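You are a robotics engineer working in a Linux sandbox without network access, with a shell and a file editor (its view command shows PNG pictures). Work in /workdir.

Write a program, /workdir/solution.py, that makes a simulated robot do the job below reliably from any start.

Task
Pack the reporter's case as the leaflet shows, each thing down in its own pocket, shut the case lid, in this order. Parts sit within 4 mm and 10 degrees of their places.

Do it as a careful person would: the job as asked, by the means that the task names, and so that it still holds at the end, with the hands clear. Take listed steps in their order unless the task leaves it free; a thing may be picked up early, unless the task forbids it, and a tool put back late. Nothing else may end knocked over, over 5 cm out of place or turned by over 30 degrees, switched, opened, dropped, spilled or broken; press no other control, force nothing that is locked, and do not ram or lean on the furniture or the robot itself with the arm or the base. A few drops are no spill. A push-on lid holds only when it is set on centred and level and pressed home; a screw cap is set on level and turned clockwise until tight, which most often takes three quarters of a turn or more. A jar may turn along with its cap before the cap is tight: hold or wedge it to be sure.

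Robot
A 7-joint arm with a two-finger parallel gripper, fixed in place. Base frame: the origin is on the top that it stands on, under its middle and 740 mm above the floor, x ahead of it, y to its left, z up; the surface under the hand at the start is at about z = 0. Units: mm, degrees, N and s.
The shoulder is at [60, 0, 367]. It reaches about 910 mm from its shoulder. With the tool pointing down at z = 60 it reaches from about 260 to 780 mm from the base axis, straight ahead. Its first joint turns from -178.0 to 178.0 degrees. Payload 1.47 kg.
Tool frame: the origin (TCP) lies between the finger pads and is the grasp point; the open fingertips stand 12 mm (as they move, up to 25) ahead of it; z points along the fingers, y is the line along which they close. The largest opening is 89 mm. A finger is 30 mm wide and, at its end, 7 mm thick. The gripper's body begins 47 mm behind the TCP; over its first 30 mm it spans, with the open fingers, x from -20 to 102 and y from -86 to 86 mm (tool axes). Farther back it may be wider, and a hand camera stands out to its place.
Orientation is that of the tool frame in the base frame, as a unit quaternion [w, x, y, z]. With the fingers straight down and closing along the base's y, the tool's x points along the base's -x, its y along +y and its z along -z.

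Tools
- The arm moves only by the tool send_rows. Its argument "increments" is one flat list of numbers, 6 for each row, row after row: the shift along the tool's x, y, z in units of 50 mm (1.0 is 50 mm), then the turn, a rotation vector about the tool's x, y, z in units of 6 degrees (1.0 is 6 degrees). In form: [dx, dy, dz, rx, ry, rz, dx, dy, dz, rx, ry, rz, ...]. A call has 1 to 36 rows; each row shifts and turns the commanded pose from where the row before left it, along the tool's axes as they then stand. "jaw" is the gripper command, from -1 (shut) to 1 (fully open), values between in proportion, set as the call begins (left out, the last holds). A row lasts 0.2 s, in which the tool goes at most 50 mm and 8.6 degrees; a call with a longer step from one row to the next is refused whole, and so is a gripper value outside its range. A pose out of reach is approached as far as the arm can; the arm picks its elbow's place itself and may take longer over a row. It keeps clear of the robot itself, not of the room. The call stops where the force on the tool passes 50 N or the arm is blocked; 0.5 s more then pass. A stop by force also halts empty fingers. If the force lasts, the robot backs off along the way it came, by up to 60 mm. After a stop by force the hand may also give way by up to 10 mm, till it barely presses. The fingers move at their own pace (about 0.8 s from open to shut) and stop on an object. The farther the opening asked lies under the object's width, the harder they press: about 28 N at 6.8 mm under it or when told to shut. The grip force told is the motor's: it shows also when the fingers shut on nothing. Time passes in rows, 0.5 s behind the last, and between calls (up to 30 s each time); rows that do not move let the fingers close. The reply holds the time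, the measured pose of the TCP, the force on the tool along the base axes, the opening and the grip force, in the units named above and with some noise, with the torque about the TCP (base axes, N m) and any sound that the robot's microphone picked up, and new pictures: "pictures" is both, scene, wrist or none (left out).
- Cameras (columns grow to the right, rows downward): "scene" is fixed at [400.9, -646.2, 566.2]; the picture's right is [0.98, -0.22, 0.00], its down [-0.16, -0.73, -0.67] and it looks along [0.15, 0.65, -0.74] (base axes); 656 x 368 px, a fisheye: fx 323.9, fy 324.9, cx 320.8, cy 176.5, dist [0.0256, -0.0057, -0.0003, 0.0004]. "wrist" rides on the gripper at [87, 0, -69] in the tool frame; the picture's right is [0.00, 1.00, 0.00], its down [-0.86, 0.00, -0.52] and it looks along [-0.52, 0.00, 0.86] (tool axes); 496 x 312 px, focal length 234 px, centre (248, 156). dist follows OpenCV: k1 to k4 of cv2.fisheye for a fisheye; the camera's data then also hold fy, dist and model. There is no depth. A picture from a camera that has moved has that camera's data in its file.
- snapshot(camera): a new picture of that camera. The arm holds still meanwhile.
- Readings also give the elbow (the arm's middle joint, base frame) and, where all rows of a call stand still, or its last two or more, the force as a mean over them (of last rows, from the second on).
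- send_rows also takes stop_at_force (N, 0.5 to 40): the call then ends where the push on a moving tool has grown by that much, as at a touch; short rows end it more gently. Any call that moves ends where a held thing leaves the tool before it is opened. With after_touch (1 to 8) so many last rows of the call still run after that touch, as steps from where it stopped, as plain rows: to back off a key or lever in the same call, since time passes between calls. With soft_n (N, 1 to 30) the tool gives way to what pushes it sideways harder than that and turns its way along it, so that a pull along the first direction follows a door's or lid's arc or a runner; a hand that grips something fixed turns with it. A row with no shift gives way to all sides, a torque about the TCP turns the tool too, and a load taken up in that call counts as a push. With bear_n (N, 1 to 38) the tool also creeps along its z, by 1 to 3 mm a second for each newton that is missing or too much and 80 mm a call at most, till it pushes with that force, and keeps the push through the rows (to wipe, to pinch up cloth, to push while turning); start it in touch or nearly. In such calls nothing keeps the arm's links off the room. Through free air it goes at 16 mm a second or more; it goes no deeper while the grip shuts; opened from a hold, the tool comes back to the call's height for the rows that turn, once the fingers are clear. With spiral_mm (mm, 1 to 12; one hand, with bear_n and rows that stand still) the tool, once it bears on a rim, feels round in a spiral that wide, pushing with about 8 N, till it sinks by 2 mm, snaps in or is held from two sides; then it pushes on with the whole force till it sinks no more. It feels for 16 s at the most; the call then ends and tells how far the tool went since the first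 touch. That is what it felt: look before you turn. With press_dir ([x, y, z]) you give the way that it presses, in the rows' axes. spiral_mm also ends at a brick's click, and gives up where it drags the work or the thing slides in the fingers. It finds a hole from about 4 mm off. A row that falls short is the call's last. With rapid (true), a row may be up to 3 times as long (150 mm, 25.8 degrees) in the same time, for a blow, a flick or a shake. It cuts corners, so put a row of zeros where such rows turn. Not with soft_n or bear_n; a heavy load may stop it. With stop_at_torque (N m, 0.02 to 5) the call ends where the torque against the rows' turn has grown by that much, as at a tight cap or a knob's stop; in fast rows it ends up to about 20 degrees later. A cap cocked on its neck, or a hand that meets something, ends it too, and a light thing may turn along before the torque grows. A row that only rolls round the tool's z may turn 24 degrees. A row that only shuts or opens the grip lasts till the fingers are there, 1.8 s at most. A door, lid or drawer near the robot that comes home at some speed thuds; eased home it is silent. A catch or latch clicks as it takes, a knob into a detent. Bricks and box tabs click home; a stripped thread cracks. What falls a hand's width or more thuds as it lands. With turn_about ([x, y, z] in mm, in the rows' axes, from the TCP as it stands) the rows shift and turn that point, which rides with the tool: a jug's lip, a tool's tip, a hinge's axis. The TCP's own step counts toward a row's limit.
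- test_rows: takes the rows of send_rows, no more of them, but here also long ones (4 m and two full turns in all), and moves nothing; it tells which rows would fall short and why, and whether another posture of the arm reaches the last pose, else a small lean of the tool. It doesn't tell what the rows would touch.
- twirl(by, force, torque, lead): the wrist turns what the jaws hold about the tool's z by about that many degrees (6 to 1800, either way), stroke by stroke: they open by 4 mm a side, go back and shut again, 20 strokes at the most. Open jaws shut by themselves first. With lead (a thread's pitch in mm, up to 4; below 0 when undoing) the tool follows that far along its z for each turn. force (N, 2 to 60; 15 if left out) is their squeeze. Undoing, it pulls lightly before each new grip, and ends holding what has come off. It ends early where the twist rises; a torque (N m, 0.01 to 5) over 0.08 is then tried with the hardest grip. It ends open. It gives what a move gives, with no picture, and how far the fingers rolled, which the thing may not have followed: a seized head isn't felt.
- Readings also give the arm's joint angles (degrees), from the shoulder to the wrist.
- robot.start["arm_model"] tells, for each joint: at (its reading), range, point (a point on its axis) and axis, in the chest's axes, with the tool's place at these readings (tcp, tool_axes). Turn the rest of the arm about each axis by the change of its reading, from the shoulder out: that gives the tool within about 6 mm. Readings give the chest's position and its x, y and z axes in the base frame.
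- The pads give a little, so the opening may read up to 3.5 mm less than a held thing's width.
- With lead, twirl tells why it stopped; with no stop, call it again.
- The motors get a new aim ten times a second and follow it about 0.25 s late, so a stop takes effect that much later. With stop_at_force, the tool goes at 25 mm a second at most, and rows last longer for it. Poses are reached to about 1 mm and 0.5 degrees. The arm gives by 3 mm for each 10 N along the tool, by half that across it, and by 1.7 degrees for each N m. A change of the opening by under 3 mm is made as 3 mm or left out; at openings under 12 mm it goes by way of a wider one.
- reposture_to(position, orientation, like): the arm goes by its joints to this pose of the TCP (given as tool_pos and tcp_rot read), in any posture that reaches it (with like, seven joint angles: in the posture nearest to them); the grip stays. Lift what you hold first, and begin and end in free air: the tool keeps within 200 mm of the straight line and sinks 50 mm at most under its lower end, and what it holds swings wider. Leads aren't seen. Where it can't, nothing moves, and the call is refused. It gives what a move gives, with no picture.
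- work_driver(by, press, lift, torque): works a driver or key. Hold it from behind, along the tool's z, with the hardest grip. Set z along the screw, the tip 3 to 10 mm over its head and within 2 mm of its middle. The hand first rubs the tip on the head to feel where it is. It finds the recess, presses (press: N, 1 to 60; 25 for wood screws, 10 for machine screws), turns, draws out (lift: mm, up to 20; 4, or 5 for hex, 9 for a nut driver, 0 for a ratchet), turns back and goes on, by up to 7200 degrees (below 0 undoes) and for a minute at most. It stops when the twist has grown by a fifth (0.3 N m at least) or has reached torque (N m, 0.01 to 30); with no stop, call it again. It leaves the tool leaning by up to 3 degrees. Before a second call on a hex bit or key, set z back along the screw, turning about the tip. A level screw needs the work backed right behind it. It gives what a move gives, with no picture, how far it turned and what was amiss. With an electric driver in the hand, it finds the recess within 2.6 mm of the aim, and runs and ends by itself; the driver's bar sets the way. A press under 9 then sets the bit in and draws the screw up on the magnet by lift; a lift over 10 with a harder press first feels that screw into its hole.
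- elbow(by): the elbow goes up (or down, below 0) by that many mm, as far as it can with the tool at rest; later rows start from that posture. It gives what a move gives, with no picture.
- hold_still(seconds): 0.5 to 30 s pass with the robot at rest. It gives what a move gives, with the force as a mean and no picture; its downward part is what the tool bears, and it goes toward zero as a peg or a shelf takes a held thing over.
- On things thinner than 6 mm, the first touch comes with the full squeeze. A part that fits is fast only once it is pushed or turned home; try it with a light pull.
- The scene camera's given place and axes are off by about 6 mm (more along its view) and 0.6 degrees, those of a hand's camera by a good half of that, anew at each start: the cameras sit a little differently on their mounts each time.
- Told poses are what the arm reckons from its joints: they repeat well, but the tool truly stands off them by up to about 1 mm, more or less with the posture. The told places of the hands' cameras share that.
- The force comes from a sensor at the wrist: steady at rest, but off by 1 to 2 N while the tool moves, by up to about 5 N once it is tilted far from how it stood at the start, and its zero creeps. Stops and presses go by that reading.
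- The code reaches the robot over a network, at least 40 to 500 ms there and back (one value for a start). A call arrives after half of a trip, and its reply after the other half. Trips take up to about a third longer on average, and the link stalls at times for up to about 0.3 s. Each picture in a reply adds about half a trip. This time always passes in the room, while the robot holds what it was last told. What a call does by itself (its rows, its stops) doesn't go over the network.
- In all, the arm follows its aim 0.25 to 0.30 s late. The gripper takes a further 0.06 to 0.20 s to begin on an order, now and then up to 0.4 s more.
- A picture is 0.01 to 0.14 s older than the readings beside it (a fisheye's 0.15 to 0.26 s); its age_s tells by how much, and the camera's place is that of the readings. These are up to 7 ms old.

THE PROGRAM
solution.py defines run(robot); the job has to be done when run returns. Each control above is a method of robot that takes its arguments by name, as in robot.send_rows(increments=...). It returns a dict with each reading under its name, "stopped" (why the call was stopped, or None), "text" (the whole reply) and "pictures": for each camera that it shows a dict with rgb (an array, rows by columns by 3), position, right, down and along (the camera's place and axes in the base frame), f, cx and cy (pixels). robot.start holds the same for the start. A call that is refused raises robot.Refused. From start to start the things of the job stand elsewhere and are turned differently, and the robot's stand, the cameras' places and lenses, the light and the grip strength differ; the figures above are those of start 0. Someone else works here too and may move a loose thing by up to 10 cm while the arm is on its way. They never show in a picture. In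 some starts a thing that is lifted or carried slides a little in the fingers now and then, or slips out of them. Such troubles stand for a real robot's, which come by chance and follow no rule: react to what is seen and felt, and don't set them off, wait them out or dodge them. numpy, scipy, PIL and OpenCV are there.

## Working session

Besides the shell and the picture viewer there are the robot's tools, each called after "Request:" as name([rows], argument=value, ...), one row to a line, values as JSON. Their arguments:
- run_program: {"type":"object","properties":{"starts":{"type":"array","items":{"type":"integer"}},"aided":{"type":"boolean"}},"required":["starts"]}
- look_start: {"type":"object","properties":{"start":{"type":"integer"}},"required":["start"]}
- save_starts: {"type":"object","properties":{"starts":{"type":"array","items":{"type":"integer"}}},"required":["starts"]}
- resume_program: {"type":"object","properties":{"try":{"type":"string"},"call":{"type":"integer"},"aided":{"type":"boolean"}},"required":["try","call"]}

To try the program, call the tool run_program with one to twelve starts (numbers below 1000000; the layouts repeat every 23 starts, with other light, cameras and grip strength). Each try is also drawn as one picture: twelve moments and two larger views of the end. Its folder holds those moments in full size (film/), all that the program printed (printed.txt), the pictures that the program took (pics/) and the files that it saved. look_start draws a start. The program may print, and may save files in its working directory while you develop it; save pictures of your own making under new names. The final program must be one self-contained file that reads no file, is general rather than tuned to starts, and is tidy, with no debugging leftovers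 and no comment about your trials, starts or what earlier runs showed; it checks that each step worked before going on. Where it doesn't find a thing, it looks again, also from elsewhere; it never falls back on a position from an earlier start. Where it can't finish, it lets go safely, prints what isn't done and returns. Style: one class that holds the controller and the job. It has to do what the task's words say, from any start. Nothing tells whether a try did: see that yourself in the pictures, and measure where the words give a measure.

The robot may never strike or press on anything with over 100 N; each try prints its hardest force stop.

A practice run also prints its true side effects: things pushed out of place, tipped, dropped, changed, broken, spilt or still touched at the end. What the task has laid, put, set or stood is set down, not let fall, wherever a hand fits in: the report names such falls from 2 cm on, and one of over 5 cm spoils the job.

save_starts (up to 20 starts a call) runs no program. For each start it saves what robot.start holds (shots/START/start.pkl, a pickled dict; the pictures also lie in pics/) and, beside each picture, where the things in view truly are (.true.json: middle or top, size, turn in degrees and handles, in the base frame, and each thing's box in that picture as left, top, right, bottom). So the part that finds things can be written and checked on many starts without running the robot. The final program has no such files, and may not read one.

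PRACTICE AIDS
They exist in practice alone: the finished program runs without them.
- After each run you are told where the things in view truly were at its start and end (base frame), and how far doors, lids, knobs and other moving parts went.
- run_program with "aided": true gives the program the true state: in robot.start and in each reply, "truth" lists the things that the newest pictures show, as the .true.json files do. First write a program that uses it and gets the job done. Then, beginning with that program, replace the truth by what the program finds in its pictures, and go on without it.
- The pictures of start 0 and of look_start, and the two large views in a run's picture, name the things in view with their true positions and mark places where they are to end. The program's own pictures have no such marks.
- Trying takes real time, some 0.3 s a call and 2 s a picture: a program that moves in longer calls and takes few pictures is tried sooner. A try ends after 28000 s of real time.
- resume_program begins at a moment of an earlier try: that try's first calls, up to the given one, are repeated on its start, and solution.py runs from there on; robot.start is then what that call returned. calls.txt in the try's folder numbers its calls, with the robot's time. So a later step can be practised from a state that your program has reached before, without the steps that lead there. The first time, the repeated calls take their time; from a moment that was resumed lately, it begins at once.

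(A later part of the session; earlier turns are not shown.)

```bash
cd /workdir && cat src/30_move.py src/40_see.py src/50_case.py
```

```text
    # ------------------------------------------------------------------ moving

    def note(self, reply):
        """Keeps the readings of a reply."""
        w, x, y, z = reply["tcp_rot"]
        self.tool = self.shift(*reply["tool_pos"])
        self.tool[:3, :3] = Rotation.from_quat([x, y, z, w]).as_matrix()
        self.joints = np.array(reply["joint angles"], float)
        self.opening, self.squeeze = reply["grip_width"], reply["grip_force"]
        self.force = np.array(reply["contact_force"], float)  # DEV
        return reply

    def follow(self, poses, **options):
        """Sends one row for each pose. The rows count from the last commanded pose, self.aim."""
        reply = None
        for first in range(0, len(poses), 36):
            rows = []
            for pose in poses[first:first + 36]:
                rows += list((inv(self.aim) @ pose)[:3, 3] / 50) + list(self.turn_between(self.aim, pose) / 6)
                self.aim = pose
            reply = self.note(self.robot.send_rows(increments=[float(value) for value in rows], **options))
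            if reply["stopped"] or norm(self.aim[:3, 3] - self.tool[:3, 3]) > 15:
                self.aim = self.tool.copy()
                break
        return reply

    def line(self, start, goal, step):
        """Poses along the straight way from start to goal, one for each row."""
        way, turn = goal[:3, 3] - start[:3, 3], self.turn_between(start, goal)
        count = int(np.ceil(max(norm(way) / step, norm(turn) / 6, 1)))
        shares = np.arange(1, count + 1) / count
        return [self.shift(*way * share) @ start @ self.turn(*turn * share) for share in shares]

    def glide(self, goal, step=20.0, **options):
        return self.follow(self.line(self.aim, goal, step), **options)

    def pause(self, rows=1, **options):
        return self.follow([self.aim] * rows, **options)

    def set_jaws(self, opening):
        return self.pause(jaw=float(np.clip(2 * opening / FULL_OPENING - 1, -1, 1)))

    def touch(self, goal, force=5.0, step=5.0):
        """Goes gently towards the goal. Returns how far short of it a touch has stopped the tool."""
        way = goal[:3, 3] - self.aim[:3, 3]
        way /= norm(way) + 1e-9
        if not self.glide(goal, step, stop_at_force=force)["stopped"]:
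            return 0.0
        short = way @ (goal[:3, 3] - self.tool[:3, 3])
        self.aim = self.shift(*-short * way) @ goal
        return short

    def rise(self):
        """Lifts the hand straight up till it, or what it holds, is above all parts."""
        lift = CARRY_HEIGHT - self.carry(self.tool, self.load_balls()[:, :3])[:, 2].min()
        if lift > 3:
            eased = self.shift(0, 0, min(12, lift)) @ self.aim
            self.follow(self.line(self.aim, eased, 6) + self.line(eased, self.shift(0, 0, lift) @ self.aim, 20))

    def load_balls(self):
        """The hand with what it holds."""
        balls = self.hand_balls(self.opening)
        return np.vstack([balls, self.part_balls(self.held.kind, self.held.grip)]) if self.held else balls

    def swing_room(self, start, end, balls, solids):
        """How close the arm comes to things while its joints go evenly from start to end."""
        reach = norm(self.links(start)[0][:3, 3] - self.links(end)[0][:3, 3])
        count = 3 + int(max(reach / 12, np.abs(end - start).max() / 6))
        tools, elbows, wrists = map(np.array, zip(*map(self.links, np.linspace(start, end, count))))
        return np.minimum(self.hand_room(tools, balls, solids), self.arm_room(elbows, wrists, solids))

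    def route(self, goal):
        """Stations (pose, joints) of the shortest way to the goal that keeps clear of everything."""
        balls, solids = self.load_balls(), self.scenery() + self.ground()

        def raised(pose, height, ahead):
            back = max(0.0, ahead - self.carry(inv(self.case), pose[:3, 3])[0])
            return self.shift(*(UP * max(0.0, height - pose[2, 3]) + back * self.case[:3, 0])) @ pose

        ways = [[goal]]
        for height, ahead in product((130, 180, 250, 330), (-999, 40)):
            leave, arrive = raised(self.tool, height, ahead), raised(goal, height, ahead)
            ways += [[leave, goal], [arrive, goal], [leave, arrive, goal]]
        best, best_room = None, -np.inf
        for way in ways:
            arm = self.postures(np.array(way))
            if not arm.usable.all():
                continue
            joints = [self.joints, *arm.joints]
            room = np.concatenate([self.swing_room(a, b, balls, solids) for a, b in zip(joints, joints[1:])])
            order = np.arange(len(room))
            wanted = np.minimum(20, np.minimum(room[0] - 2 + 2 * order, room[-1] - 2 + 2 * order[::-1]))
            if (room - wanted).min() > best_room:
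                best, best_room = list(zip(way, arm.joints)), (room - wanted).min()
            if best_room >= 0:
                break
        return best if best_room > -12 else None

    def travel(self, goal):
        """Goes through free air to a pose, with the elbow up. Tells whether it got there."""
        stations = self.route(goal)
        return stations is not None and all(self.swing(pose, joints) for pose, joints in stations)

    def swing(self, pose, joints):
        """Goes to a pose by the joints or, where that is refused, along the same way by rows."""
        x, y, z, w = Rotation.from_matrix(pose[:3, :3]).as_quat().tolist()
        try:
            reply = self.note(self.robot.reposture_to(position=pose[:3, 3].tolist(), orientation=[w, x, y, z],
                                                      like=joints.tolist()))
        except self.robot.Refused:
            self.say('REFUSED', self.joints, joints, __import__('sys').exc_info()[1])  # DEV
            way = [self.aim] + [self.links(some)[0] for some in np.linspace(self.joints, joints, 8)[1:-1]] + [pose]
            reply = self.follow([step for a, b in zip(way, way[1:]) for step in self.line(a, b, 20)], stop_at_force=10)
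        arrived = not reply["stopped"] and norm(self.tool[:3, 3] - pose[:3, 3]) < 5
        self.aim = pose.copy() if arrived else self.tool.copy()
        return arrived

    # ------------------------------------------------------------------ pictures

    def camera_pose(self, picture):
        pose = self.shift(*picture["position"])
        axes = np.array([picture["right"], picture["down"], picture["along"]], float).T
        pose[:3, :3] = Rotation.from_matrix(axes).as_matrix()
        return pose

    def make_view(self, picture):
        """A hand-camera picture, scaled so that its usual grey is 1 in each colour, with its camera."""
        image = cv2.GaussianBlur(picture["rgb"].astype(np.float32), (0, 0), 0.7) + 4
        pixels = image[::4, ::4].reshape(-1, 3)
        tint = pixels / pixels.mean(1, keepdims=True)
        spread = np.ptp(tint, axis=1)
        grey = spread <= max(0.35, np.percentile(spread, 20))
        image /= np.median(tint[grey], axis=0) * np.median(pixels[grey])
        grain = np.median(np.abs(np.diff(image[::4], axis=1)))
        return Record(image=image, told=self.tool @ self.lens, tool=self.tool.copy(), opening=self.opening,
                      focal=picture["f"], centre=np.array([picture["cx"] - 0.5, picture["cy"] - 0.5]),
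                      faint=0.02 + 2 * grain, edges=None, tones={})

    def look(self):
        return self.make_view(self.pause(pictures="wrist")["pictures"]["wrist"])

    def eye(self, view):
        return (view.told @ self.mount)[:3, 3]

    def project(self, view, points, mount=None):
        local = self.carry(inv(view.told @ (self.mount if mount is None else mount)), points)
        return local[..., :2] / np.maximum(local[..., 2:], 1) * view.focal + view.centre

    @staticmethod
    def sample(image, pixels, smooth=cv2.INTER_LINEAR):
        """The image's values at a list or a grid of pixel places."""
        places = np.asarray(pixels, np.float32)
        values = cv2.remap(image, places if places.ndim == 3 else places[None], None, smooth,
                           borderMode=cv2.BORDER_REPLICATE)
        return values if places.ndim == 3 else values[0]

    def finger_solids(self, view):
        y, z = view.opening / 2, self.tip(view.opening)
        parts = [(y + 3.5, z - 20, (31, 7, 40)), (y + 9, z - 28, (18, 10, 40)), (y + 18, z - 66, (36, 44, 64))]
        return [self.solid(view.tool @ self.shift(0, side * out, ahead), size)
                for side in (-1, 1) for out, ahead, size in parts]

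    def in_sight(self, view, points, solids):
        pixels = self.project(view, points)
        inside = ((pixels > 4) & (pixels < np.array(view.image.shape[1::-1]) - 5)).all(1)
        return inside & ~self.hidden(self.eye(view), points, solids + self.finger_solids(view))

    def clarity(self, view, points):
        """How much a view counts for points, from 1 for near ones to 0 for those too far off to make out."""
        return self.ramp(norm(points - self.eye(view), axis=-1), 500, 240)

    def viewpoints(self, area, height):
        """Free tool poses, with their joint angles, that look at an area of the board frame from this height."""
        middle, poses = self.carry(self.board, (np.mean(area[:2]), np.mean(area[2:]), 0)), []
        extent = self.board[:3, :2] * np.maximum((np.ptp(area[:2]) / 2, np.ptp(area[2:]) / 2), 0.45 * height)
        for place in product(np.linspace(-1, 1, 5), repeat=2):
            eye = middle + extent @ place + height * UP
            targets = [middle + extent @ (0.4 * np.add(place, aside)) for aside in ((1, 0), (-1, 0), (0, 1), (0, -1))]
            for target, roll in product([middle] + targets, np.radians(np.arange(0, 360, 30))):
                along = (target - eye) / norm(target - eye)
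                right = np.cross([np.cos(roll), np.sin(roll), 0], along)
                camera = self.shift(*eye)
                camera[:3, :3] = np.c_[right, np.cross(along, right), along * norm(right)] / norm(right)
                poses.append(camera @ inv(self.lens))
        poses = np.array(poses)
        arm = self.postures(poses)
        good = np.flatnonzero(arm.usable & (arm.joints[:, 5] > 15) & (arm.joints[:, 1] > -20) & (poses[:, 2, 2] < -0.6))
        solids = self.fixtures() + [self.solid(np.eye(4), (4000, 4000, 130))]
        good = good[np.minimum(self.hand_room(poses[good], self.load_balls(), solids),
                               self.arm_room(arm.elbow[good], arm.wrist[good], solids)) > 25]
        return poses[good], arm.joints[good]

    def survey(self, area, count, height):
        """Pictures of an area of the board frame, each from where it best adds to those before."""
        x, y = np.meshgrid(np.linspace(*area[:2], 8), np.linspace(*area[2:], 8))
        points = self.carry(self.board, np.c_[x.ravel(), y.ravel(), np.full(x.size, 25.0)])
        poses, joints = self.viewpoints(area, height)
        cameras, first = poses @ self.lens, self.first_view
        local = self.carry(inv(cameras), points)
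        across, down = np.moveaxis(local[..., :2] / np.maximum(local[..., 2:], 1) * first.focal / first.centre, -1, 0)
        seen = (np.abs(across) < 0.93) & (np.abs(down) < 0.9) & ((down < 0.15) | (np.abs(across) > 0.35 * down + 0.08))
        for eye in np.unique(cameras[:, :3, 3].round(), axis=0):
            seen[norm(cameras[:, :3, 3] - eye, axis=1) < 2] &= ~self.hidden(eye, points, self.lid_solids(), 10)
        rays = points - cameras[:, None, :3, 3]
        squares = (rays ** 2).sum(2)[..., None, None]
        gains = (np.eye(3) - rays[..., None] * rays[..., None, :] / squares) * (height ** 2 / squares) ** 2
        gains *= seen[..., None, None]
        known, views, shunned = 0.15 * np.eye(3), [], np.zeros(len(poses))
        for _ in range(2 * count if len(poses) else 0):
            doubt = np.log(np.trace(inv(known + gains), axis1=2, axis2=3).mean(1))
            best = np.argmin(doubt + shunned + np.abs(joints - self.joints).max(1) / 1500)
            if self.travel(poses[best]):
                views.append(self.look())
                known = known + gains[best]
            shunned += np.abs(joints - joints[best])[:, :4].max(1) < 8
            if len(views) == count:
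                break
        return views

    def find_edges(self, view, pixels, normals, reach, sense):
        """Along each normal: how far off the clearest near edge lies, and its strength.

        The sense is 1 for an edge from dark to light, -1 for the other way and 0 for any edge.
        """
        steps = np.arange(-reach - 1, reach + 1.1, 0.5)
        places, along = pixels[:, None] + normals[:, None] * steps[:, None], normals[:, None, ::-1] * (1, -1)
        profile = sum(self.sample(view.image, places + side * along, cv2.INTER_CUBIC) for side in (-1, 0, 1)) / 3
        change = profile[:, 2:] - profile[:, :-2]
        sense = np.reshape(sense, (-1, 1))
        slope = np.where(sense, sense * change.mean(2), np.sqrt((change ** 2).mean(2)))
        before, middle, after = slope[:, :-2], slope[:, 1:-1], slope[:, 2:]
        steps = steps[2:-2]
        peaks = (middle >= before) & (middle > after) & (middle > 0)
        merit = np.sqrt(np.clip(middle, 0, 0.25)) * peaks * np.exp(-0.7 * (steps / reach) ** 2)
        best = np.arange(len(pixels)), merit.argmax(1)
        curve = np.minimum(before[best] + after[best] - 2 * middle[best], -1e-6)
        offsets = steps[best[1]] + np.clip(0.25 * (before[best] - after[best]) / curve, -0.25, 0.25)
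        return offsets, middle[best] * peaks[best]

    @staticmethod
    def descend(misses, count, scale, stiffness):
        """One robust Gauss-Newton step for count parameters that start at zero."""
        now = misses(np.zeros(count))
        slopes = np.array([(misses(step) - now) / 0.01 for step in 0.01 * np.eye(count)]).T
        change = np.zeros(count)
        for _ in range(4):
            weighted = slopes.T / (1 + ((now + slopes @ change) / scale) ** 2)
            change = -np.linalg.solve(weighted @ slopes + stiffness * np.eye(count), weighted @ now)
        return change

    # ------------------------------------------------------------------ finding the case

    def rims(self):
        """Points on the rims of the empty pockets and their outward normals, in the case frame."""
        points, normals = [np.zeros((0, 3))], [np.zeros((0, 3))]
        for pocket in self.pockets:
            shape, size = SHAPES[pocket.kind]
            if pocket.thing:
                continue
            if shape == "round" and max(size) < 60:
                rim, outward = np.array(ring(size[0] / 2 + 1, 0, 20)), ring(1, 0, 20)
            else:
                sides, count = ((size[1], max(size), 0), 12) if max(size) > 60 else (size, 6)
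                outward = np.repeat([(1, 0, 0), (-1, 0, 0), (0, 1, 0), (0, -1, 0)], count, axis=0)
                along = outward[:, (1, 0, 2)] * np.tile(np.linspace(-1, 1, count) * (1 - 1 / count), 4)[:, None]
                rim = (outward + along) * (np.divide(sides, 2) + 1)
            points.append(rim + (pocket.x, pocket.y, FOAM_TOP))
            normals.append(outward)
        return np.vstack(points), np.vstack(normals)

    @staticmethod
    def orange(image):
        red, green, blue = np.moveaxis(image, -1, 0)
        return (red > 1.25 * green) & (green > 1.2 * blue) & (red > 0.6)

    def spot_case(self, view):
        """The case's rough pose: where the pattern of dark pockets in an orange rim matches best."""
        pitch = 3.0
        ahead = np.arange(-450, 450, pitch)
        ray = view.told[:3, 2]
        middle = self.eye(view) - 0.6 * ray * self.eye(view)[2] / ray[2]
        grid = np.stack(np.meshgrid(middle[0] + ahead, middle[1] + ahead, FOAM_TOP), -1)[:, :, 0]
        pixels = self.project(view, grid)
        seen = ((pixels > 0) & (pixels < view.image.shape[1::-1])).all(2)
        plan = self.sample(view.image, pixels)
        light = np.log(plan.mean(2))
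        dark = np.clip(ndimage.grey_closing(light, 11) - light, 0, 0.5) * seen
        orange = (self.orange(plan) & seen).astype(np.float32)
        cells = (np.arange(129) - 64) * pitch
        points = np.stack(np.meshgrid(cells, cells, 0.0), -1)[:, :, 0]
        inside = self.distance(self.solid(self.shift(*CASE_MIDDLE[:2], 0), CASE_SIZE[:2] + (999,)), points)
        holes = sum(self.distance(self.body(p.kind, self.shift(p.x, p.y, 0)), points) < 1
                    for p in self.pockets if p.kind in ("cell", "adaptor") or "wallet" in p.kind)
        patch = ndimage.binary_dilation(holes, iterations=3)
        holes = ((holes - holes[patch].mean()) * patch / holes.sum()).astype(np.float32)
        rim, foam = np.abs(inside + 2) < 3, inside < -10
        frame = (rim / rim.sum() - 2 * foam / foam.sum()).astype(np.float32)
        best = (-np.inf, None)
        for yaw in range(0, 360, 3):
            spin = cv2.getRotationMatrix2D((64, 64), -yaw, 1)
            match = sum(weight * cv2.filter2D(image, -1, cv2.warpAffine(pattern, spin, (129, 129)),
                                              borderType=cv2.BORDER_CONSTANT)
                        for weight, image, pattern in ((5, dark, holes), (1, orange, frame)))
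            at = np.unravel_index(match.argmax(), match.shape)
            if match[at] > best[0]:
                best = match[at], self.shift(*grid[at][:2], 0) @ self.turn(z=yaw)
        return best[1]

    def corrected(self, case, mount, change):
        """The case's pose changed by (x, y, heading), and then either its height or the camera's mount."""
        if len(change) > 4:
            mount = mount @ self.shift(*change[3:6]) @ self.turn(*change[6:])
        return self.nudged(case, (*change[:2], change[3] if len(change) == 4 else 0, 0, 0, change[2])), mount

    def fit_case(self, case, views, reaches, solids=(), unknowns=3):
        """Fits the case's pose, and with nine unknowns the camera's mount, to the rims in the views.

        Returns both, the share of the rim points in sight that lie on an edge, and their number.
        """
        points, normals = self.rims()
        mount, share, count = self.mount, 0.0, 0

        def misses(change):
            pose, turned = self.corrected(case, mount, change)
            return np.concatenate([(self.project(view, self.carry(pose, rim), turned) * across).sum(1) - edge
                                   for view, rim, across, edge in found])

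        for reach in reaches:
            found, total = [], 0
            for view in views:
                seen = self.in_sight(view, self.carry(case, points), list(solids))
                if not seen.any():
                    continue
                pixels = self.project(view, self.carry(case, points[seen]), mount)
                along = self.project(view, self.carry(case, (points + 0.1 * np.cross(UP, normals))[seen]), mount)
                across = (along - pixels)[:, ::-1] * (-1, 1) / norm(along - pixels, axis=1, keepdims=True)
                offsets, strength = self.find_edges(view, pixels, across, reach, 1)
                clear = strength > 0.025
                found.append((view, points[seen][clear], across[clear], ((pixels * across).sum(1) + offsets)[clear]))
                total += seen.sum()
            if total < 12:
                return case, mount, 0.0, 0
            change = self.descend(misses, unknowns, 0.2 * reach, 0.05)
            count = int((np.abs(misses(change)) < 0.8).sum())
            share = count / total
            case, mount = self.corrected(case, mount, change)
        return case, mount, share, count

    def calibrate(self, views):
        """Finds the camera's true mount and the case's pose, which only together explain all views."""
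        points, sightings = self.rims()[0], []
        for view in views:
            case, mount, share, _ = self.fit_case(self.spot_case(view), [view], (7, 6, 5, 4, 3, 2), unknowns=9)
            if share > 0.6:
                seen = points[self.in_sight(view, self.carry(case, points), [])]
                sightings.append((view, seen, self.project(view, self.carry(case, seen), mount)))
        if len(sightings) < 3:
            return False

        def misses(change):
            case, mount = self.corrected(self.case, self.mount, change)
            return np.concatenate([(self.project(view, self.carry(case, seen), mount) - pixels).ravel()
                                   for view, seen, pixels in sightings])

        for scale in (20, 2):
            self.case, self.mount = self.corrected(self.case, self.mount, self.descend(misses, 9, scale, 0.05))
        self.case, self.mount, share, _ = self.fit_case(self.case, views, (3, 2, 2), unknowns=9)
        self.board, self.case_views = self.case, views
        self.say('case', self.case[:2, 3], self.turn_between(np.eye(4), self.case)[2], 'mount', self.mount[:3, 3], self.turn_between(np.eye(4), self.mount), share, len(sightings))  # DEV
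        return share > 0.6

    def find_case(self):
        """Finds the case, looking round from high up if need be, and calibrates the camera on it."""
        self.set_jaws(0)
        view = self.first_view
        for bearing in (0, 45, -45, 90, -90, 135, -135):
            case, _, share, count = self.fit_case(self.spot_case(view), [view], (4, 3, 2, 2))
            if share > 0.4 and count > 100:
                self.case = self.board = case
                views = [view]
                for x, y, z, yaw in ((35, 70, 150, 75), (40, 0, 230, 0), (35, -70, 150, -75)):
                    if self.travel(case @ self.shift(x, y, z) @ self.turn(z=yaw) @ self.turn(x=180)):
                        views.append(self.look())
                if self.calibrate(views):
                    return True
                self.glide(self.shift(0, 0, 400 - self.aim[2, 3]) @ self.aim)
            pose = (self.shift(*self.shoulder[:2], 400) @ self.turn(z=bearing) @ self.shift(480, 0, 0)
                    @ self.turn(x=180) @ self.turn(y=20))
            self.swing(pose, self.postures(pose[None]).joints[0])
            view = self.look()
        return False
```

```bash
cd /workdir && cat src/60_parts.py
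```

```text
    # ------------------------------------------------------------------ matching parts to pictures

    @staticmethod
    def ramp(value, low, high):
        return np.clip((value - low) / (high - low), 0, 1)

    def tone(self, name, view):
        """How well each pixel matches a tone, from 0 to 1."""
        if name == "bare":
            return 1 - self.tone("green", view)
        if name not in view.tones:
            red, green, blue = np.moveaxis(view.image, -1, 0)
            bright = view.image.max(-1)
            vivid = np.ptp(view.image, axis=-1) / bright
            if name in HUES:
                hue, width = HUES[name]
                off = np.degrees(np.arctan2(np.sqrt(3) * (green - blue), 2 * red - green - blue)) - hue
                match = self.ramp(np.abs((off + 180) % 360 - 180), width, 0.6 * width)
                match *= self.ramp(vivid * np.clip(bright / 1.5, 1, 2), 0.15, 0.35)
                match = (np.maximum(match, self.ramp(bright, 0.8, 0.5)) if name == "core"
                         else match * self.ramp(bright, 0.2, 0.4))
            else:
                match = self.ramp(vivid, 0.5, 0.3) * (self.ramp(bright, 1.1, 1.6) if name == "white" else 1)
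            view.tones[name] = match.astype(np.float32)
        return view.tones[name]

    @staticmethod
    def profile(kind):
        width, _, length = SHAPES[kind][1]
        return np.array(PROFILES.get(kind, [(-length / 2, width / 2), (length / 2, width / 2)]), float)

    @lru_cache(maxsize=None)
    def wires(self, kind, spacing):
        """Points on a part's edges, each with its direction, the two faces there, a weight and a sense."""
        shape, size = SHAPES[kind]
        half, found = np.array(size) / 2, []

        def straight(start, end, *rest):
            length = norm(end - start)
            count = int(np.clip(round(length / spacing), 1, 40 / spacing))
            for place in (np.arange(count) + 0.5) / count * (length - 3) + 1.5:
                found.append((start + place * (end - start) / length, (end - start) / length, *rest))

        def circle(x, z, radius, faces, *rest):
            for bearing in np.linspace(0, 2 * np.pi, max(8, int(6 * radius / spacing)), endpoint=False):
                out = np.array([np.cos(bearing), np.sin(bearing), 0])
                found.append(((x, 0, z) + radius * out, np.cross(UP, out), *[a * UP + b * out for a, b in faces], *rest))

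        if shape == "box":
            for axis, one, other in product(range(3), (-1, 1), (-1, 1)):
                along, a, b = np.roll(np.eye(3), -axis, axis=0) * [[1], [one], [other]]
                for face, inward in ((a, b), (b, a)):
                    middle = (a + b) * half - BEVELS.get(kind, 1.2) * inward
                    straight(middle - along * half, middle + along * half, face, (a + b) / np.sqrt(2), 0, 0)
        else:
            knots = self.profile(kind)
            slopes = np.diff(np.vstack([knots[0] * (1, 0), knots, knots[-1] * (1, 0)]), axis=0)
            faces = slopes[:, ::-1] * (-1, 1) / norm(slopes, axis=1, keepdims=True)
            for (z, radius), below, above in zip(knots, faces, faces[1:]):
                circle(0, z, radius, (below, above), 0.6 * (below @ above < 0.2), 0)
        for start, end, width, sense in PANELS.get(kind, []):
            corners = np.c_[(start, end, end, start), (-width, -width, width, width), np.full(4, half[2])]
            for a, b in zip(corners, np.roll(corners, -1, axis=0)):
                straight(a, b, UP, UP, 3, sense)
        for x, radius, sense in DISCS.get(kind, []):
            circle(x, half[2], radius, [(1, 0)] * 2, 2, sense)
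        for z, sense in BANDS.get(kind, []):
            circle(0, z, half[0], [(0, 1)] * 2, 1.5, sense)
        return [np.array(column, float) for column in zip(*found)]

    def eyes(self, poses, view):
        """Where the camera is in each pose's frame."""
        return np.einsum("nij,ni->nj", poses[:, :3, :3], self.eye(view) - poses[:, :3, 3])

    def outline(self, kind, poses, view, spacing):
        """The edges that a view shows of a part at each pose: points, directions, weights and senses."""
        points, directions, one, other, weight, senses = self.wires(kind, spacing)
        eyes = self.eyes(poses, view)
        one, other = ((eyes @ face.T - (points * face).sum(1)) / norm(eyes, axis=1)[:, None] for face in (one, other))
        weights = [((one > 0) ^ (other > 0)) + weight * (np.minimum(one, other) > 0) * (one + other > 0.7)]
        points = [np.broadcast_to(points, (len(poses),) + points.shape)]
        if SHAPES[kind][0] == "round":
            heights, radii = self.profile(kind).T
            low, high = heights[radii > radii.max() - 1][[0, -1]]
            away = np.hypot(eyes[:, 0], eyes[:, 1])
            count = int(np.clip((high - low) / spacing, 2, 70 / spacing))
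            for side, z in product((-1, 1), np.linspace(low + 3, high - 3, count)):
                radius = np.interp(z, heights, radii)
                bearing = np.arctan2(eyes[:, 1], eyes[:, 0]) + side * np.arccos(radius / np.maximum(away, radius))
                points.append(np.c_[radius * np.cos(bearing), radius * np.sin(bearing), z + 0 * bearing][:, None])
                weights.append((away > 0.25 * np.abs(eyes[:, 2]) + radius)[:, None])
                directions, senses = np.vstack([directions, UP]), np.append(senses, 0)
        return np.concatenate(points, 1), directions, np.concatenate(weights, 1), senses

    @staticmethod
    def edge_maps(view):
        """For eight directions, how clearly an edge of that direction passes near each pixel."""
        if view.edges is None:
            dx, dy = (cv2.Sobel(view.image, -1, *order, scale=1 / 8) for order in ((1, 0), (0, 1)))
            whole = (dx ** 2 + dy ** 2).mean(2) + 1e-9
            maps = []
            for slant in np.arange(8) * np.pi / 8:
                part = ((dy * np.cos(slant) - dx * np.sin(slant)) ** 2).mean(2)
                clear = (part / (part + (2 * view.faint) ** 2) * (part / whole) ** 2).astype(np.float32)
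                maps.append(cv2.GaussianBlur(clear, (0, 0), 0.8))
            view.edges = np.array(maps)
        return view.edges

    def pixel_index(self, view, points):
        pixels = np.clip(np.rint(self.project(view, points)), 0, np.array(view.image.shape[1::-1]) - 1)
        return pixels[..., 1].astype(int), pixels[..., 0].astype(int)

    def fronted(self, kind, poses, view):
        """The poses, those of a round part turned about its axis till x points to the camera."""
        if SHAPES[kind][0] == "box":
            return poses
        eyes, turned = self.eyes(poses, view), poses.copy()
        turned[:, :3, :3] @= Rotation.from_rotvec(np.arctan2(eyes[:, 1:2], eyes[:, :1]) * UP).as_matrix()
        return turned

    def contrasts(self, marks, poses, view):
        """For each mark and pose: how much lighter its light points look, and how well its face shows."""
        eyes, light = self.eyes(poses, view), np.log(view.image.mean(2))
        for face, *points in marks:
            dark, bright = (light[self.pixel_index(view, self.carry(poses, some))] for some in points)
            yield bright - dark, self.ramp(eyes @ face / norm(eyes, axis=1), 0.3, 0.8)

    def colour_match(self, kind, poses, view, solids=()):
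        """How well the view's colours agree with the part at each pose, where no solid hides it, from 0 to 1."""
        poses, tones = self.fronted(kind, poses, view), 1.0
        for name, points in TONES[kind]:
            points = self.carry(poses, points)
            covered = self.hidden(self.eye(view), points.reshape(-1, 3), solids, 0).reshape(len(poses), -1)
            lit = np.exp(points[..., 2] / 2) if name == "white" else 1
            tones *= np.average(self.tone(name, view)[self.pixel_index(view, points)], 1, lit * (1.02 - covered))
        agreed, weight = 0.07 if kind in CONTRASTS else 0.1, 0.1
        for lighter, shown in self.contrasts(CONTRASTS.get(kind, []), poses, view):
            agreed, weight = agreed + shown * np.clip(lighter / 0.25, -1, 1).mean(1), weight + shown
        return tones * np.maximum(agreed / weight, 0)

    def rough_match(self, kind, poses, views, seen):
        """How well each of many poses agrees with the colours and edges in the views that see it."""
        total = np.zeros(len(poses))
        for view, clarity in zip(views, seen):
            visible = clarity > 0
            if not visible.any():
                continue
            points, directions, weights, _ = self.outline(kind, poses[visible], view, 12)
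            which, wire = np.nonzero(weights)
            owners = poses[visible][which]
            at = np.einsum("nij,nj->ni", owners[:, :3, :3], points[which, wire]) + owners[:, :3, 3]
            along = self.project(view, at + np.einsum("nij,nj->ni", owners[:, :3, :3], directions[wire]))
            along -= self.project(view, at)
            slant = np.rint(np.arctan2(along[:, 1], along[:, 0]) * 8 / np.pi).astype(int) % 8
            clear = self.edge_maps(view)[(slant, *self.pixel_index(view, at))] * weights[which, wire]
            edges = np.bincount(which, clear, len(weights)) / (weights.sum(1) + 1e-9)
            total[visible] += clarity[visible] * edges * (0.1 + 0.9 * self.colour_match(kind, poses[visible], view))
        return total / (np.sum(seen, axis=0) + 0.5)

    def edges_of(self, kind, pose, views, reach, solids):
        """For each view, the part's outline points in sight and the picture's edges next to them."""
        found = []
        for view in views:
            clarity = self.clarity(view, pose[:3, 3])
            if not clarity:
                continue
            (points,), directions, (weights,), senses = self.outline(kind, pose[None], view, 2.5)
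            seen = (weights > 0) & self.in_sight(view, self.carry(pose, points), solids)
            if seen.sum() < 4:
                continue
            points = points[seen]
            pixels = self.project(view, self.carry(pose, points))
            along = self.project(view, self.carry(pose, points + 0.1 * directions[seen])) - pixels
            across = along[:, ::-1] * (1, -1) / (norm(along, axis=1, keepdims=True) + 1e-9)
            offsets, strength = self.find_edges(view, pixels, across, reach, senses[seen])
            found.append(Record(view=view, points=points, across=across, offsets=offsets, weights=weights[seen],
                                edge=(pixels * across).sum(1) + offsets, trust=self.ramp(strength / view.faint, 0.6, 2.6),
                                share=clarity * weights[seen].sum() / weights.sum()))
        return found

    def fit_part(self, kind, pose, views, reaches, solids, freedom=np.eye(6), stiffness=0.3):
        """Moves a pose, within the freedom given, till the part's outline lies on the pictures' edges."""
        def misses(change):
            moved = self.nudged(pose, change @ freedom)
            return np.concatenate([((self.project(f.view, self.carry(moved, f.points)) * f.across).sum(1) - f.edge)
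                                   * np.sqrt(f.trust * f.weights) for f in found])

        for reach in reaches:
            found = self.edges_of(kind, pose, views, reach, solids)
            if found:
                pose = self.nudged(pose, self.descend(misses, len(freedom), 0.25 * reach, stiffness) @ freedom)
        return pose

    def match(self, kind, pose, views, solids, colour=0.9):
        """How well a part at this pose explains the views (0 to 1), and how much of it they show.

        The edges always count, the colours by the share given.
        """
        found = self.edges_of(kind, pose, views, 2, solids)
        shown = sum(f.share for f in found)
        scores = [np.average(f.trust * np.exp(-0.5 * (f.offsets / 1.1) ** 2), weights=f.weights)
                  * (1 - colour + colour * self.colour_match(kind, pose[None], f.view, solids)[0]) * f.share
                  for f in found]
        return sum(scores) / max(shown, 1e-9), shown

    # ------------------------------------------------------------------ finding the parts

    def rests(self, kind):
        """The ways a part can rest on a level surface, as (turn, headings to try)."""
        shape, size = SHAPES[kind]
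        if shape == "round":
            lying = (self.turn(y=90), range(0, 360, 3 if size[2] > 100 else 15))
            return [lying] if size[2] > 100 else [(np.eye(4), [0]), lying]
        if size[0] > 60:
            return [(np.eye(4), range(0, 360, 6)), (self.turn(x=90), range(0, 360, 8))]
        if size[0] == size[1]:
            return [(np.eye(4), range(0, 360, 11)), (self.turn(x=90), range(0, 360, 12))]
        return [(turn, range(0, 180, 12)) for turn in (np.eye(4), self.turn(x=90), self.turn(y=90))]

    def half_height(self, kind, pose):
        shape, size = SHAPES[kind]
        lean = np.abs(pose[2, :3])
        return (lean @ size if shape == "box" else np.hypot(*lean[:2]) * size[0] + lean[2] * size[2]) / 2

    def foot(self, kind, pose):
        return pose[2, 3] - self.half_height(kind, pose)

    def levelled(self, kind, pose):
        """The pose turned on the spot into the nearest way of resting level."""
        up = pose[2, :3]
        if SHAPES[kind][0] == "round" and abs(up[2]) < 0.7:
            level = up * (1, 1, 0) / norm(up[:2])
        else:
            level = np.eye(3)[np.abs(up).argmax()] * np.sign(up)
        axis = np.cross(level, up)
        return pose @ self.turn(*axis / (norm(axis) + 1e-12) * self.angle(level, up))

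    def near(self, point, solids, within=150):
        return [solid for solid in solids if self.distance(solid, point) < within]

    def right_way_round(self, kind, pose, views):
        """Of the poses with the same outline, the one that the part's fine marks speak for."""
        if kind == "cell" and abs(pose[2, 2]) < 0.7:
            return self.shiny_end_first(pose, views)
        if kind not in FINE_MARKS:
            return pose @ self.turn(x=180) if kind == "tape" and pose[2, 2] < 0 else pose
        poses = np.array([pose @ self.turn(*half_turn) for half_turn in 180 * np.eye(4, 3, -1)])
        votes = 0.15 * poses[:, 2, 2]
        for view in views:
            if self.in_sight(view, pose[None, :3, 3], self.lid_solids())[0]:
                marks = list(self.contrasts(FINE_MARKS[kind], poses, view))
                votes += (sum(lighter.mean(1) * shown for lighter, shown in marks)
                          / (sum(shown for _, shown in marks) + 0.5))
        return poses[votes.argmax()]

    def shiny_end_first(self, pose, views):
        """A lying cell's pose with its bare metal, which has hardly any outline, at the end that gleams."""
        poses = np.array([pose, pose @ self.shift(0, 0, 2 * SLEEVE_MIDDLE) @ self.turn(x=180)])
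        votes = np.array([0.03, 0.0])
        for view in views:
            fronts = self.fronted("cell", poses, view)
            metal, eye = self.carry(fronts, BARE_METAL), self.eyes(fronts, view)[0]
            if self.in_sight(view, metal.mean(1), self.fixtures()).all():
                light = np.log(view.image.mean(2))[self.pixel_index(view, metal)].reshape(2, 3, -1)
                votes += np.median(light, axis=1).std(1) * self.ramp(eye[0] / norm(eye), 0.6, 0.9)
        self.dbg['votes'] = votes  # DEV
        return poses[votes.argmax()]

    def measure(self, kind, pose, views, solids, reaches=(4, 3, 2, 2)):
        """The part's pose from a guess. Where it rests level on a known surface, that is used too."""
        solids = self.near(pose[:3, 3], solids)
        pose = self.fit_part(kind, pose, views, reaches, solids)
        score, shown = self.match(kind, pose, views, solids)
        level = self.levelled(kind, pose)
        foot = self.foot(kind, level)
        floors = [0, BOARD_TOP, RACK_TOP, FOAM_TOP, CRADLE_FLOOR if kind == "microphone" else BOARD_TOP]
        floors += [RACK_FLOOR] * len(self.near(np.append(pose[:2, 3], RACK_FLOOR), self.racks(), 0))
        floors += [pocket.floor for pocket in self.pockets if norm((self.seat(pocket) - pose)[:2, 3]) < 12]
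        floor = min(floors, key=lambda height: abs(height - foot))
        if norm(self.turn_between(pose, level)) < 10 and abs(foot - floor) < 4:
            level[2, 3] += floor - foot
            level = self.fit_part(kind, level, views, (2, 2), solids, np.eye(6)[[0, 1, 5]])
            level_score = self.match(kind, level, views, solids)[0]
            if level_score > 0.85 * score:
                return Record(kind=kind, pose=level, score=max(score, level_score), shown=shown, level=True)
        return Record(kind=kind, pose=pose, score=score, shown=shown, level=False)

    def plausible(self, fit, but=None):
        """Whether a part could be there: resting on something, and neither in a rack nor in another part."""
        points = self.part_balls(fit.kind, fit.pose)[:, :3]
        inner = (points + fit.pose[:3, 3]) / 2
        others = [self.body(thing.kind, thing.pose) for thing in self.things if thing is not but]
        in_rack = fit.level and abs(points[:, 2].min() - RACK_FLOOR) < 0.5 and SHAPES[fit.kind][1][1] < 20
        firm = self.ground() + ([] if in_rack and fit.pose[2, 2] > 0.9 else self.racks())
        return (all(self.distance(solid, inner).min() > 0 for solid in others + firm)
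                and all(self.distance(solid, points).min() > -4 for solid in firm)
                and any(self.distance(solid, points).min() < 4 for solid in self.ground() + self.scenery(but)))

    def spots(self, area):
        """Places where a part may rest within an area (x from, x to, y from, y to) of the board frame."""
        x, y = (values.ravel() for values in np.meshgrid(np.arange(*area[:2], 2.5), np.arange(*area[2:], 2.5)))
        beyond = np.maximum(np.abs(x) - BOARD_SIZE[0] / 2, np.abs(y) - BOARD_SIZE[1] / 2)
        flat = self.carry(self.board, np.c_[x, y, 0 * x])
        rack = np.min([self.distance(solid, flat + 20 * UP) for solid in self.racks()], axis=0) < 0
        case = self.distance(self.case_solid(), flat + 20 * UP) < 0
        cradle = (np.abs(x - CRADLE[0][0][0]) < 4) & (y < -CASE_SIZE[1] / 2)
        levels = ((beyond > -3, 0), ((beyond < 50) & ~rack & ~case, BOARD_TOP), (rack, RACK_FLOOR), (rack, RACK_TOP),
                  (cradle, CRADLE_FLOOR), (case, FOAM_TOP))
        spots = np.vstack([flat[where] + height * UP for where, height in levels])
        return spots[np.min([self.distance(solid, spots + 25 * UP) for solid in self.fixtures()], axis=0) > 0]

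    def guesses(self, kind, spots, seen, views):
        """Poses worth a closer fit for a kind of part, the best first."""
        name, point = CUES[kind]
        cues = [self.tone(name, view) if name else self.edge_maps(view).mean(0) for view in views]
        cues = [cv2.GaussianBlur(cue, (0, 0), min(SHAPES[kind][1]) / 4.5) for cue in cues]
        patches = np.unique(spots // (30, 30, 1), axis=0, return_inverse=True)[1].ravel()
        poses, sights = [], []
        for turn, headings in self.rests(kind):
            anchor = turn[2, :3] * self.half_height(kind, turn) if point is None else point
            anchors = spots + UP * (self.half_height(kind, turn) + turn[2, :3] @ anchor)
            cue = sum(np.sqrt(cue[self.pixel_index(view, anchors)]) * visible
                      for cue, view, visible in zip(cues, views, seen)) / (seen.sum(0) + 0.5)
            order = np.lexsort((-cue, patches))
            ranks = np.arange(len(order)) - np.searchsorted(patches[order], patches[order])
            leaders = order[ranks < max(30, 600 / len(headings))]
            count = 300 + 200 * self.missing(kind) if name in HUES else 2500
            best = leaders[np.argsort(-cue[leaders])[:count * max(1, 16 // len(headings))]]
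            turns = np.array([self.board @ self.turn(z=heading) @ turn for heading in headings])
            some = np.repeat(turns, len(best), axis=0)
            some[:, :3, 3] = np.tile(anchors[best], (len(turns), 1)) - some[:, :3, :3] @ anchor
            visible = np.tile(seen[:, best], len(turns))
            tipped, index = self.tipped_over_edge(kind, some)
            some, visible = np.concatenate([some, tipped]), np.concatenate([visible, visible[:, index]], axis=1)
            colour = np.zeros(len(some))
            for view, sees in zip(views, visible):
                if sees.any():
                    colour[sees > 0] += self.colour_match(kind, some[sees > 0], view) * sees[sees > 0]
            best = np.argsort(-colour / (visible.sum(0) + 0.5))[:15000 if kind == "white wallet" else 4000]
            poses.append(some[best])
            sights.append(visible[:, best])
        poses, sights = np.concatenate(poses), np.concatenate(sights, axis=1)
        scores = self.rough_match(kind, poses, views, sights)
        while scores.max() > 0.05:
            best = scores.argmax()
            pose = poses[best]
            steps = product(range(-8, 9, 2), range(-8, 9, 2), [0], [0], [0], (-3, 0, 3))
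            around = np.array([self.nudged(pose, step) for step in steps])
            yield around[self.rough_match(kind, around, views, sights[:, [best] * len(around)]).argmax()]
            alike = poses[:, :3, 2] @ pose[:3, 2] > 0.9
            scores[norm((poses - pose)[:, :3, 3] * (1, 1, 2), axis=1) < 12 * alike] = 0

    def tipped_over_edge(self, kind, poses):
        """The upright poses near the board's edge, tilted as if they hung over it, and their indices."""
        size = SHAPES[kind][1]
        places = self.carry(inv(self.board), poses[:, :3, 3])
        tipped, indices = [poses[:0]], [np.zeros(0, int)]
        for axis, side, slope in product((0, 1), (-1, 1), (13, 26)):
            beyond = side * places[:, axis] - BOARD_SIZE[axis] / 2
            index = np.flatnonzero((beyond > -3) & (beyond < 25) & (poses[:, 2, 2] > 0.9) & (size[1] > 20))
            some = self.turn(*np.cross(UP, side * self.board[:3, axis]) * slope) @ poses[index]
            some[:, :3, 3] = poses[index, :3, 3]
            some[:, 2, 3] = size[2] / 2 + 7
            tipped.append(some)
            indices.append(index)
        return np.concatenate(tipped), np.concatenate(indices)

    def missing(self, kind):
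        return (sum(pocket.kind == kind for pocket in self.pockets)
                - sum(thing.kind == kind for thing in self.things))

    def detect(self, views, area, strictness=1.0):
        """Adds the missing parts that the views show within the area, the clearest matches first."""
        spots = self.spots(area)
        seen = np.array([self.in_sight(view, spots + 30 * UP, self.fixtures() + self.foam())
                         * self.clarity(view, spots + 30 * UP) for view in views])
        free, fits = seen.sum(0) > 1, []
        for thing in self.things:
            free &= self.distance(self.body(thing.kind, thing.pose), spots + 8 * UP) > 0
        for kind in filter(self.missing, SHAPES if free.any() else ()):
            guesses = list(islice(self.guesses(kind, spots[free], seen[:, free], views), 3 + 5 * self.missing(kind)))
            guesses += [self.seat(pocket) for pocket in self.pockets if pocket.kind == kind and not pocket.thing]
            fits += [self.measure(kind, guess, views, self.scenery()) for guess in guesses]
        self.dbg.setdefault('fits', []).extend(fits)  # DEV
        for fit in sorted(fits, key=lambda fit: -fit.score * fit.shown / (fit.shown + 0.5)):
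            if self.missing(fit.kind) and self.plausible(fit):
                score, shown = self.match(fit.kind, fit.pose, views, self.near(fit.pose[:3, 3], self.scenery()))
                fit.score = score  # DEV
                if score > strictness * CLEAR_MATCH.get(fit.kind, 0.35) and shown > 1:
                    self.things.append(Record(kind=fit.kind, pose=self.right_way_round(fit.kind, fit.pose, views),
                                              level=fit.level, views=list(views), pocket=None))
                    self.register(self.things[-1])
                    fit.used = self.things[-1]  # DEV
```

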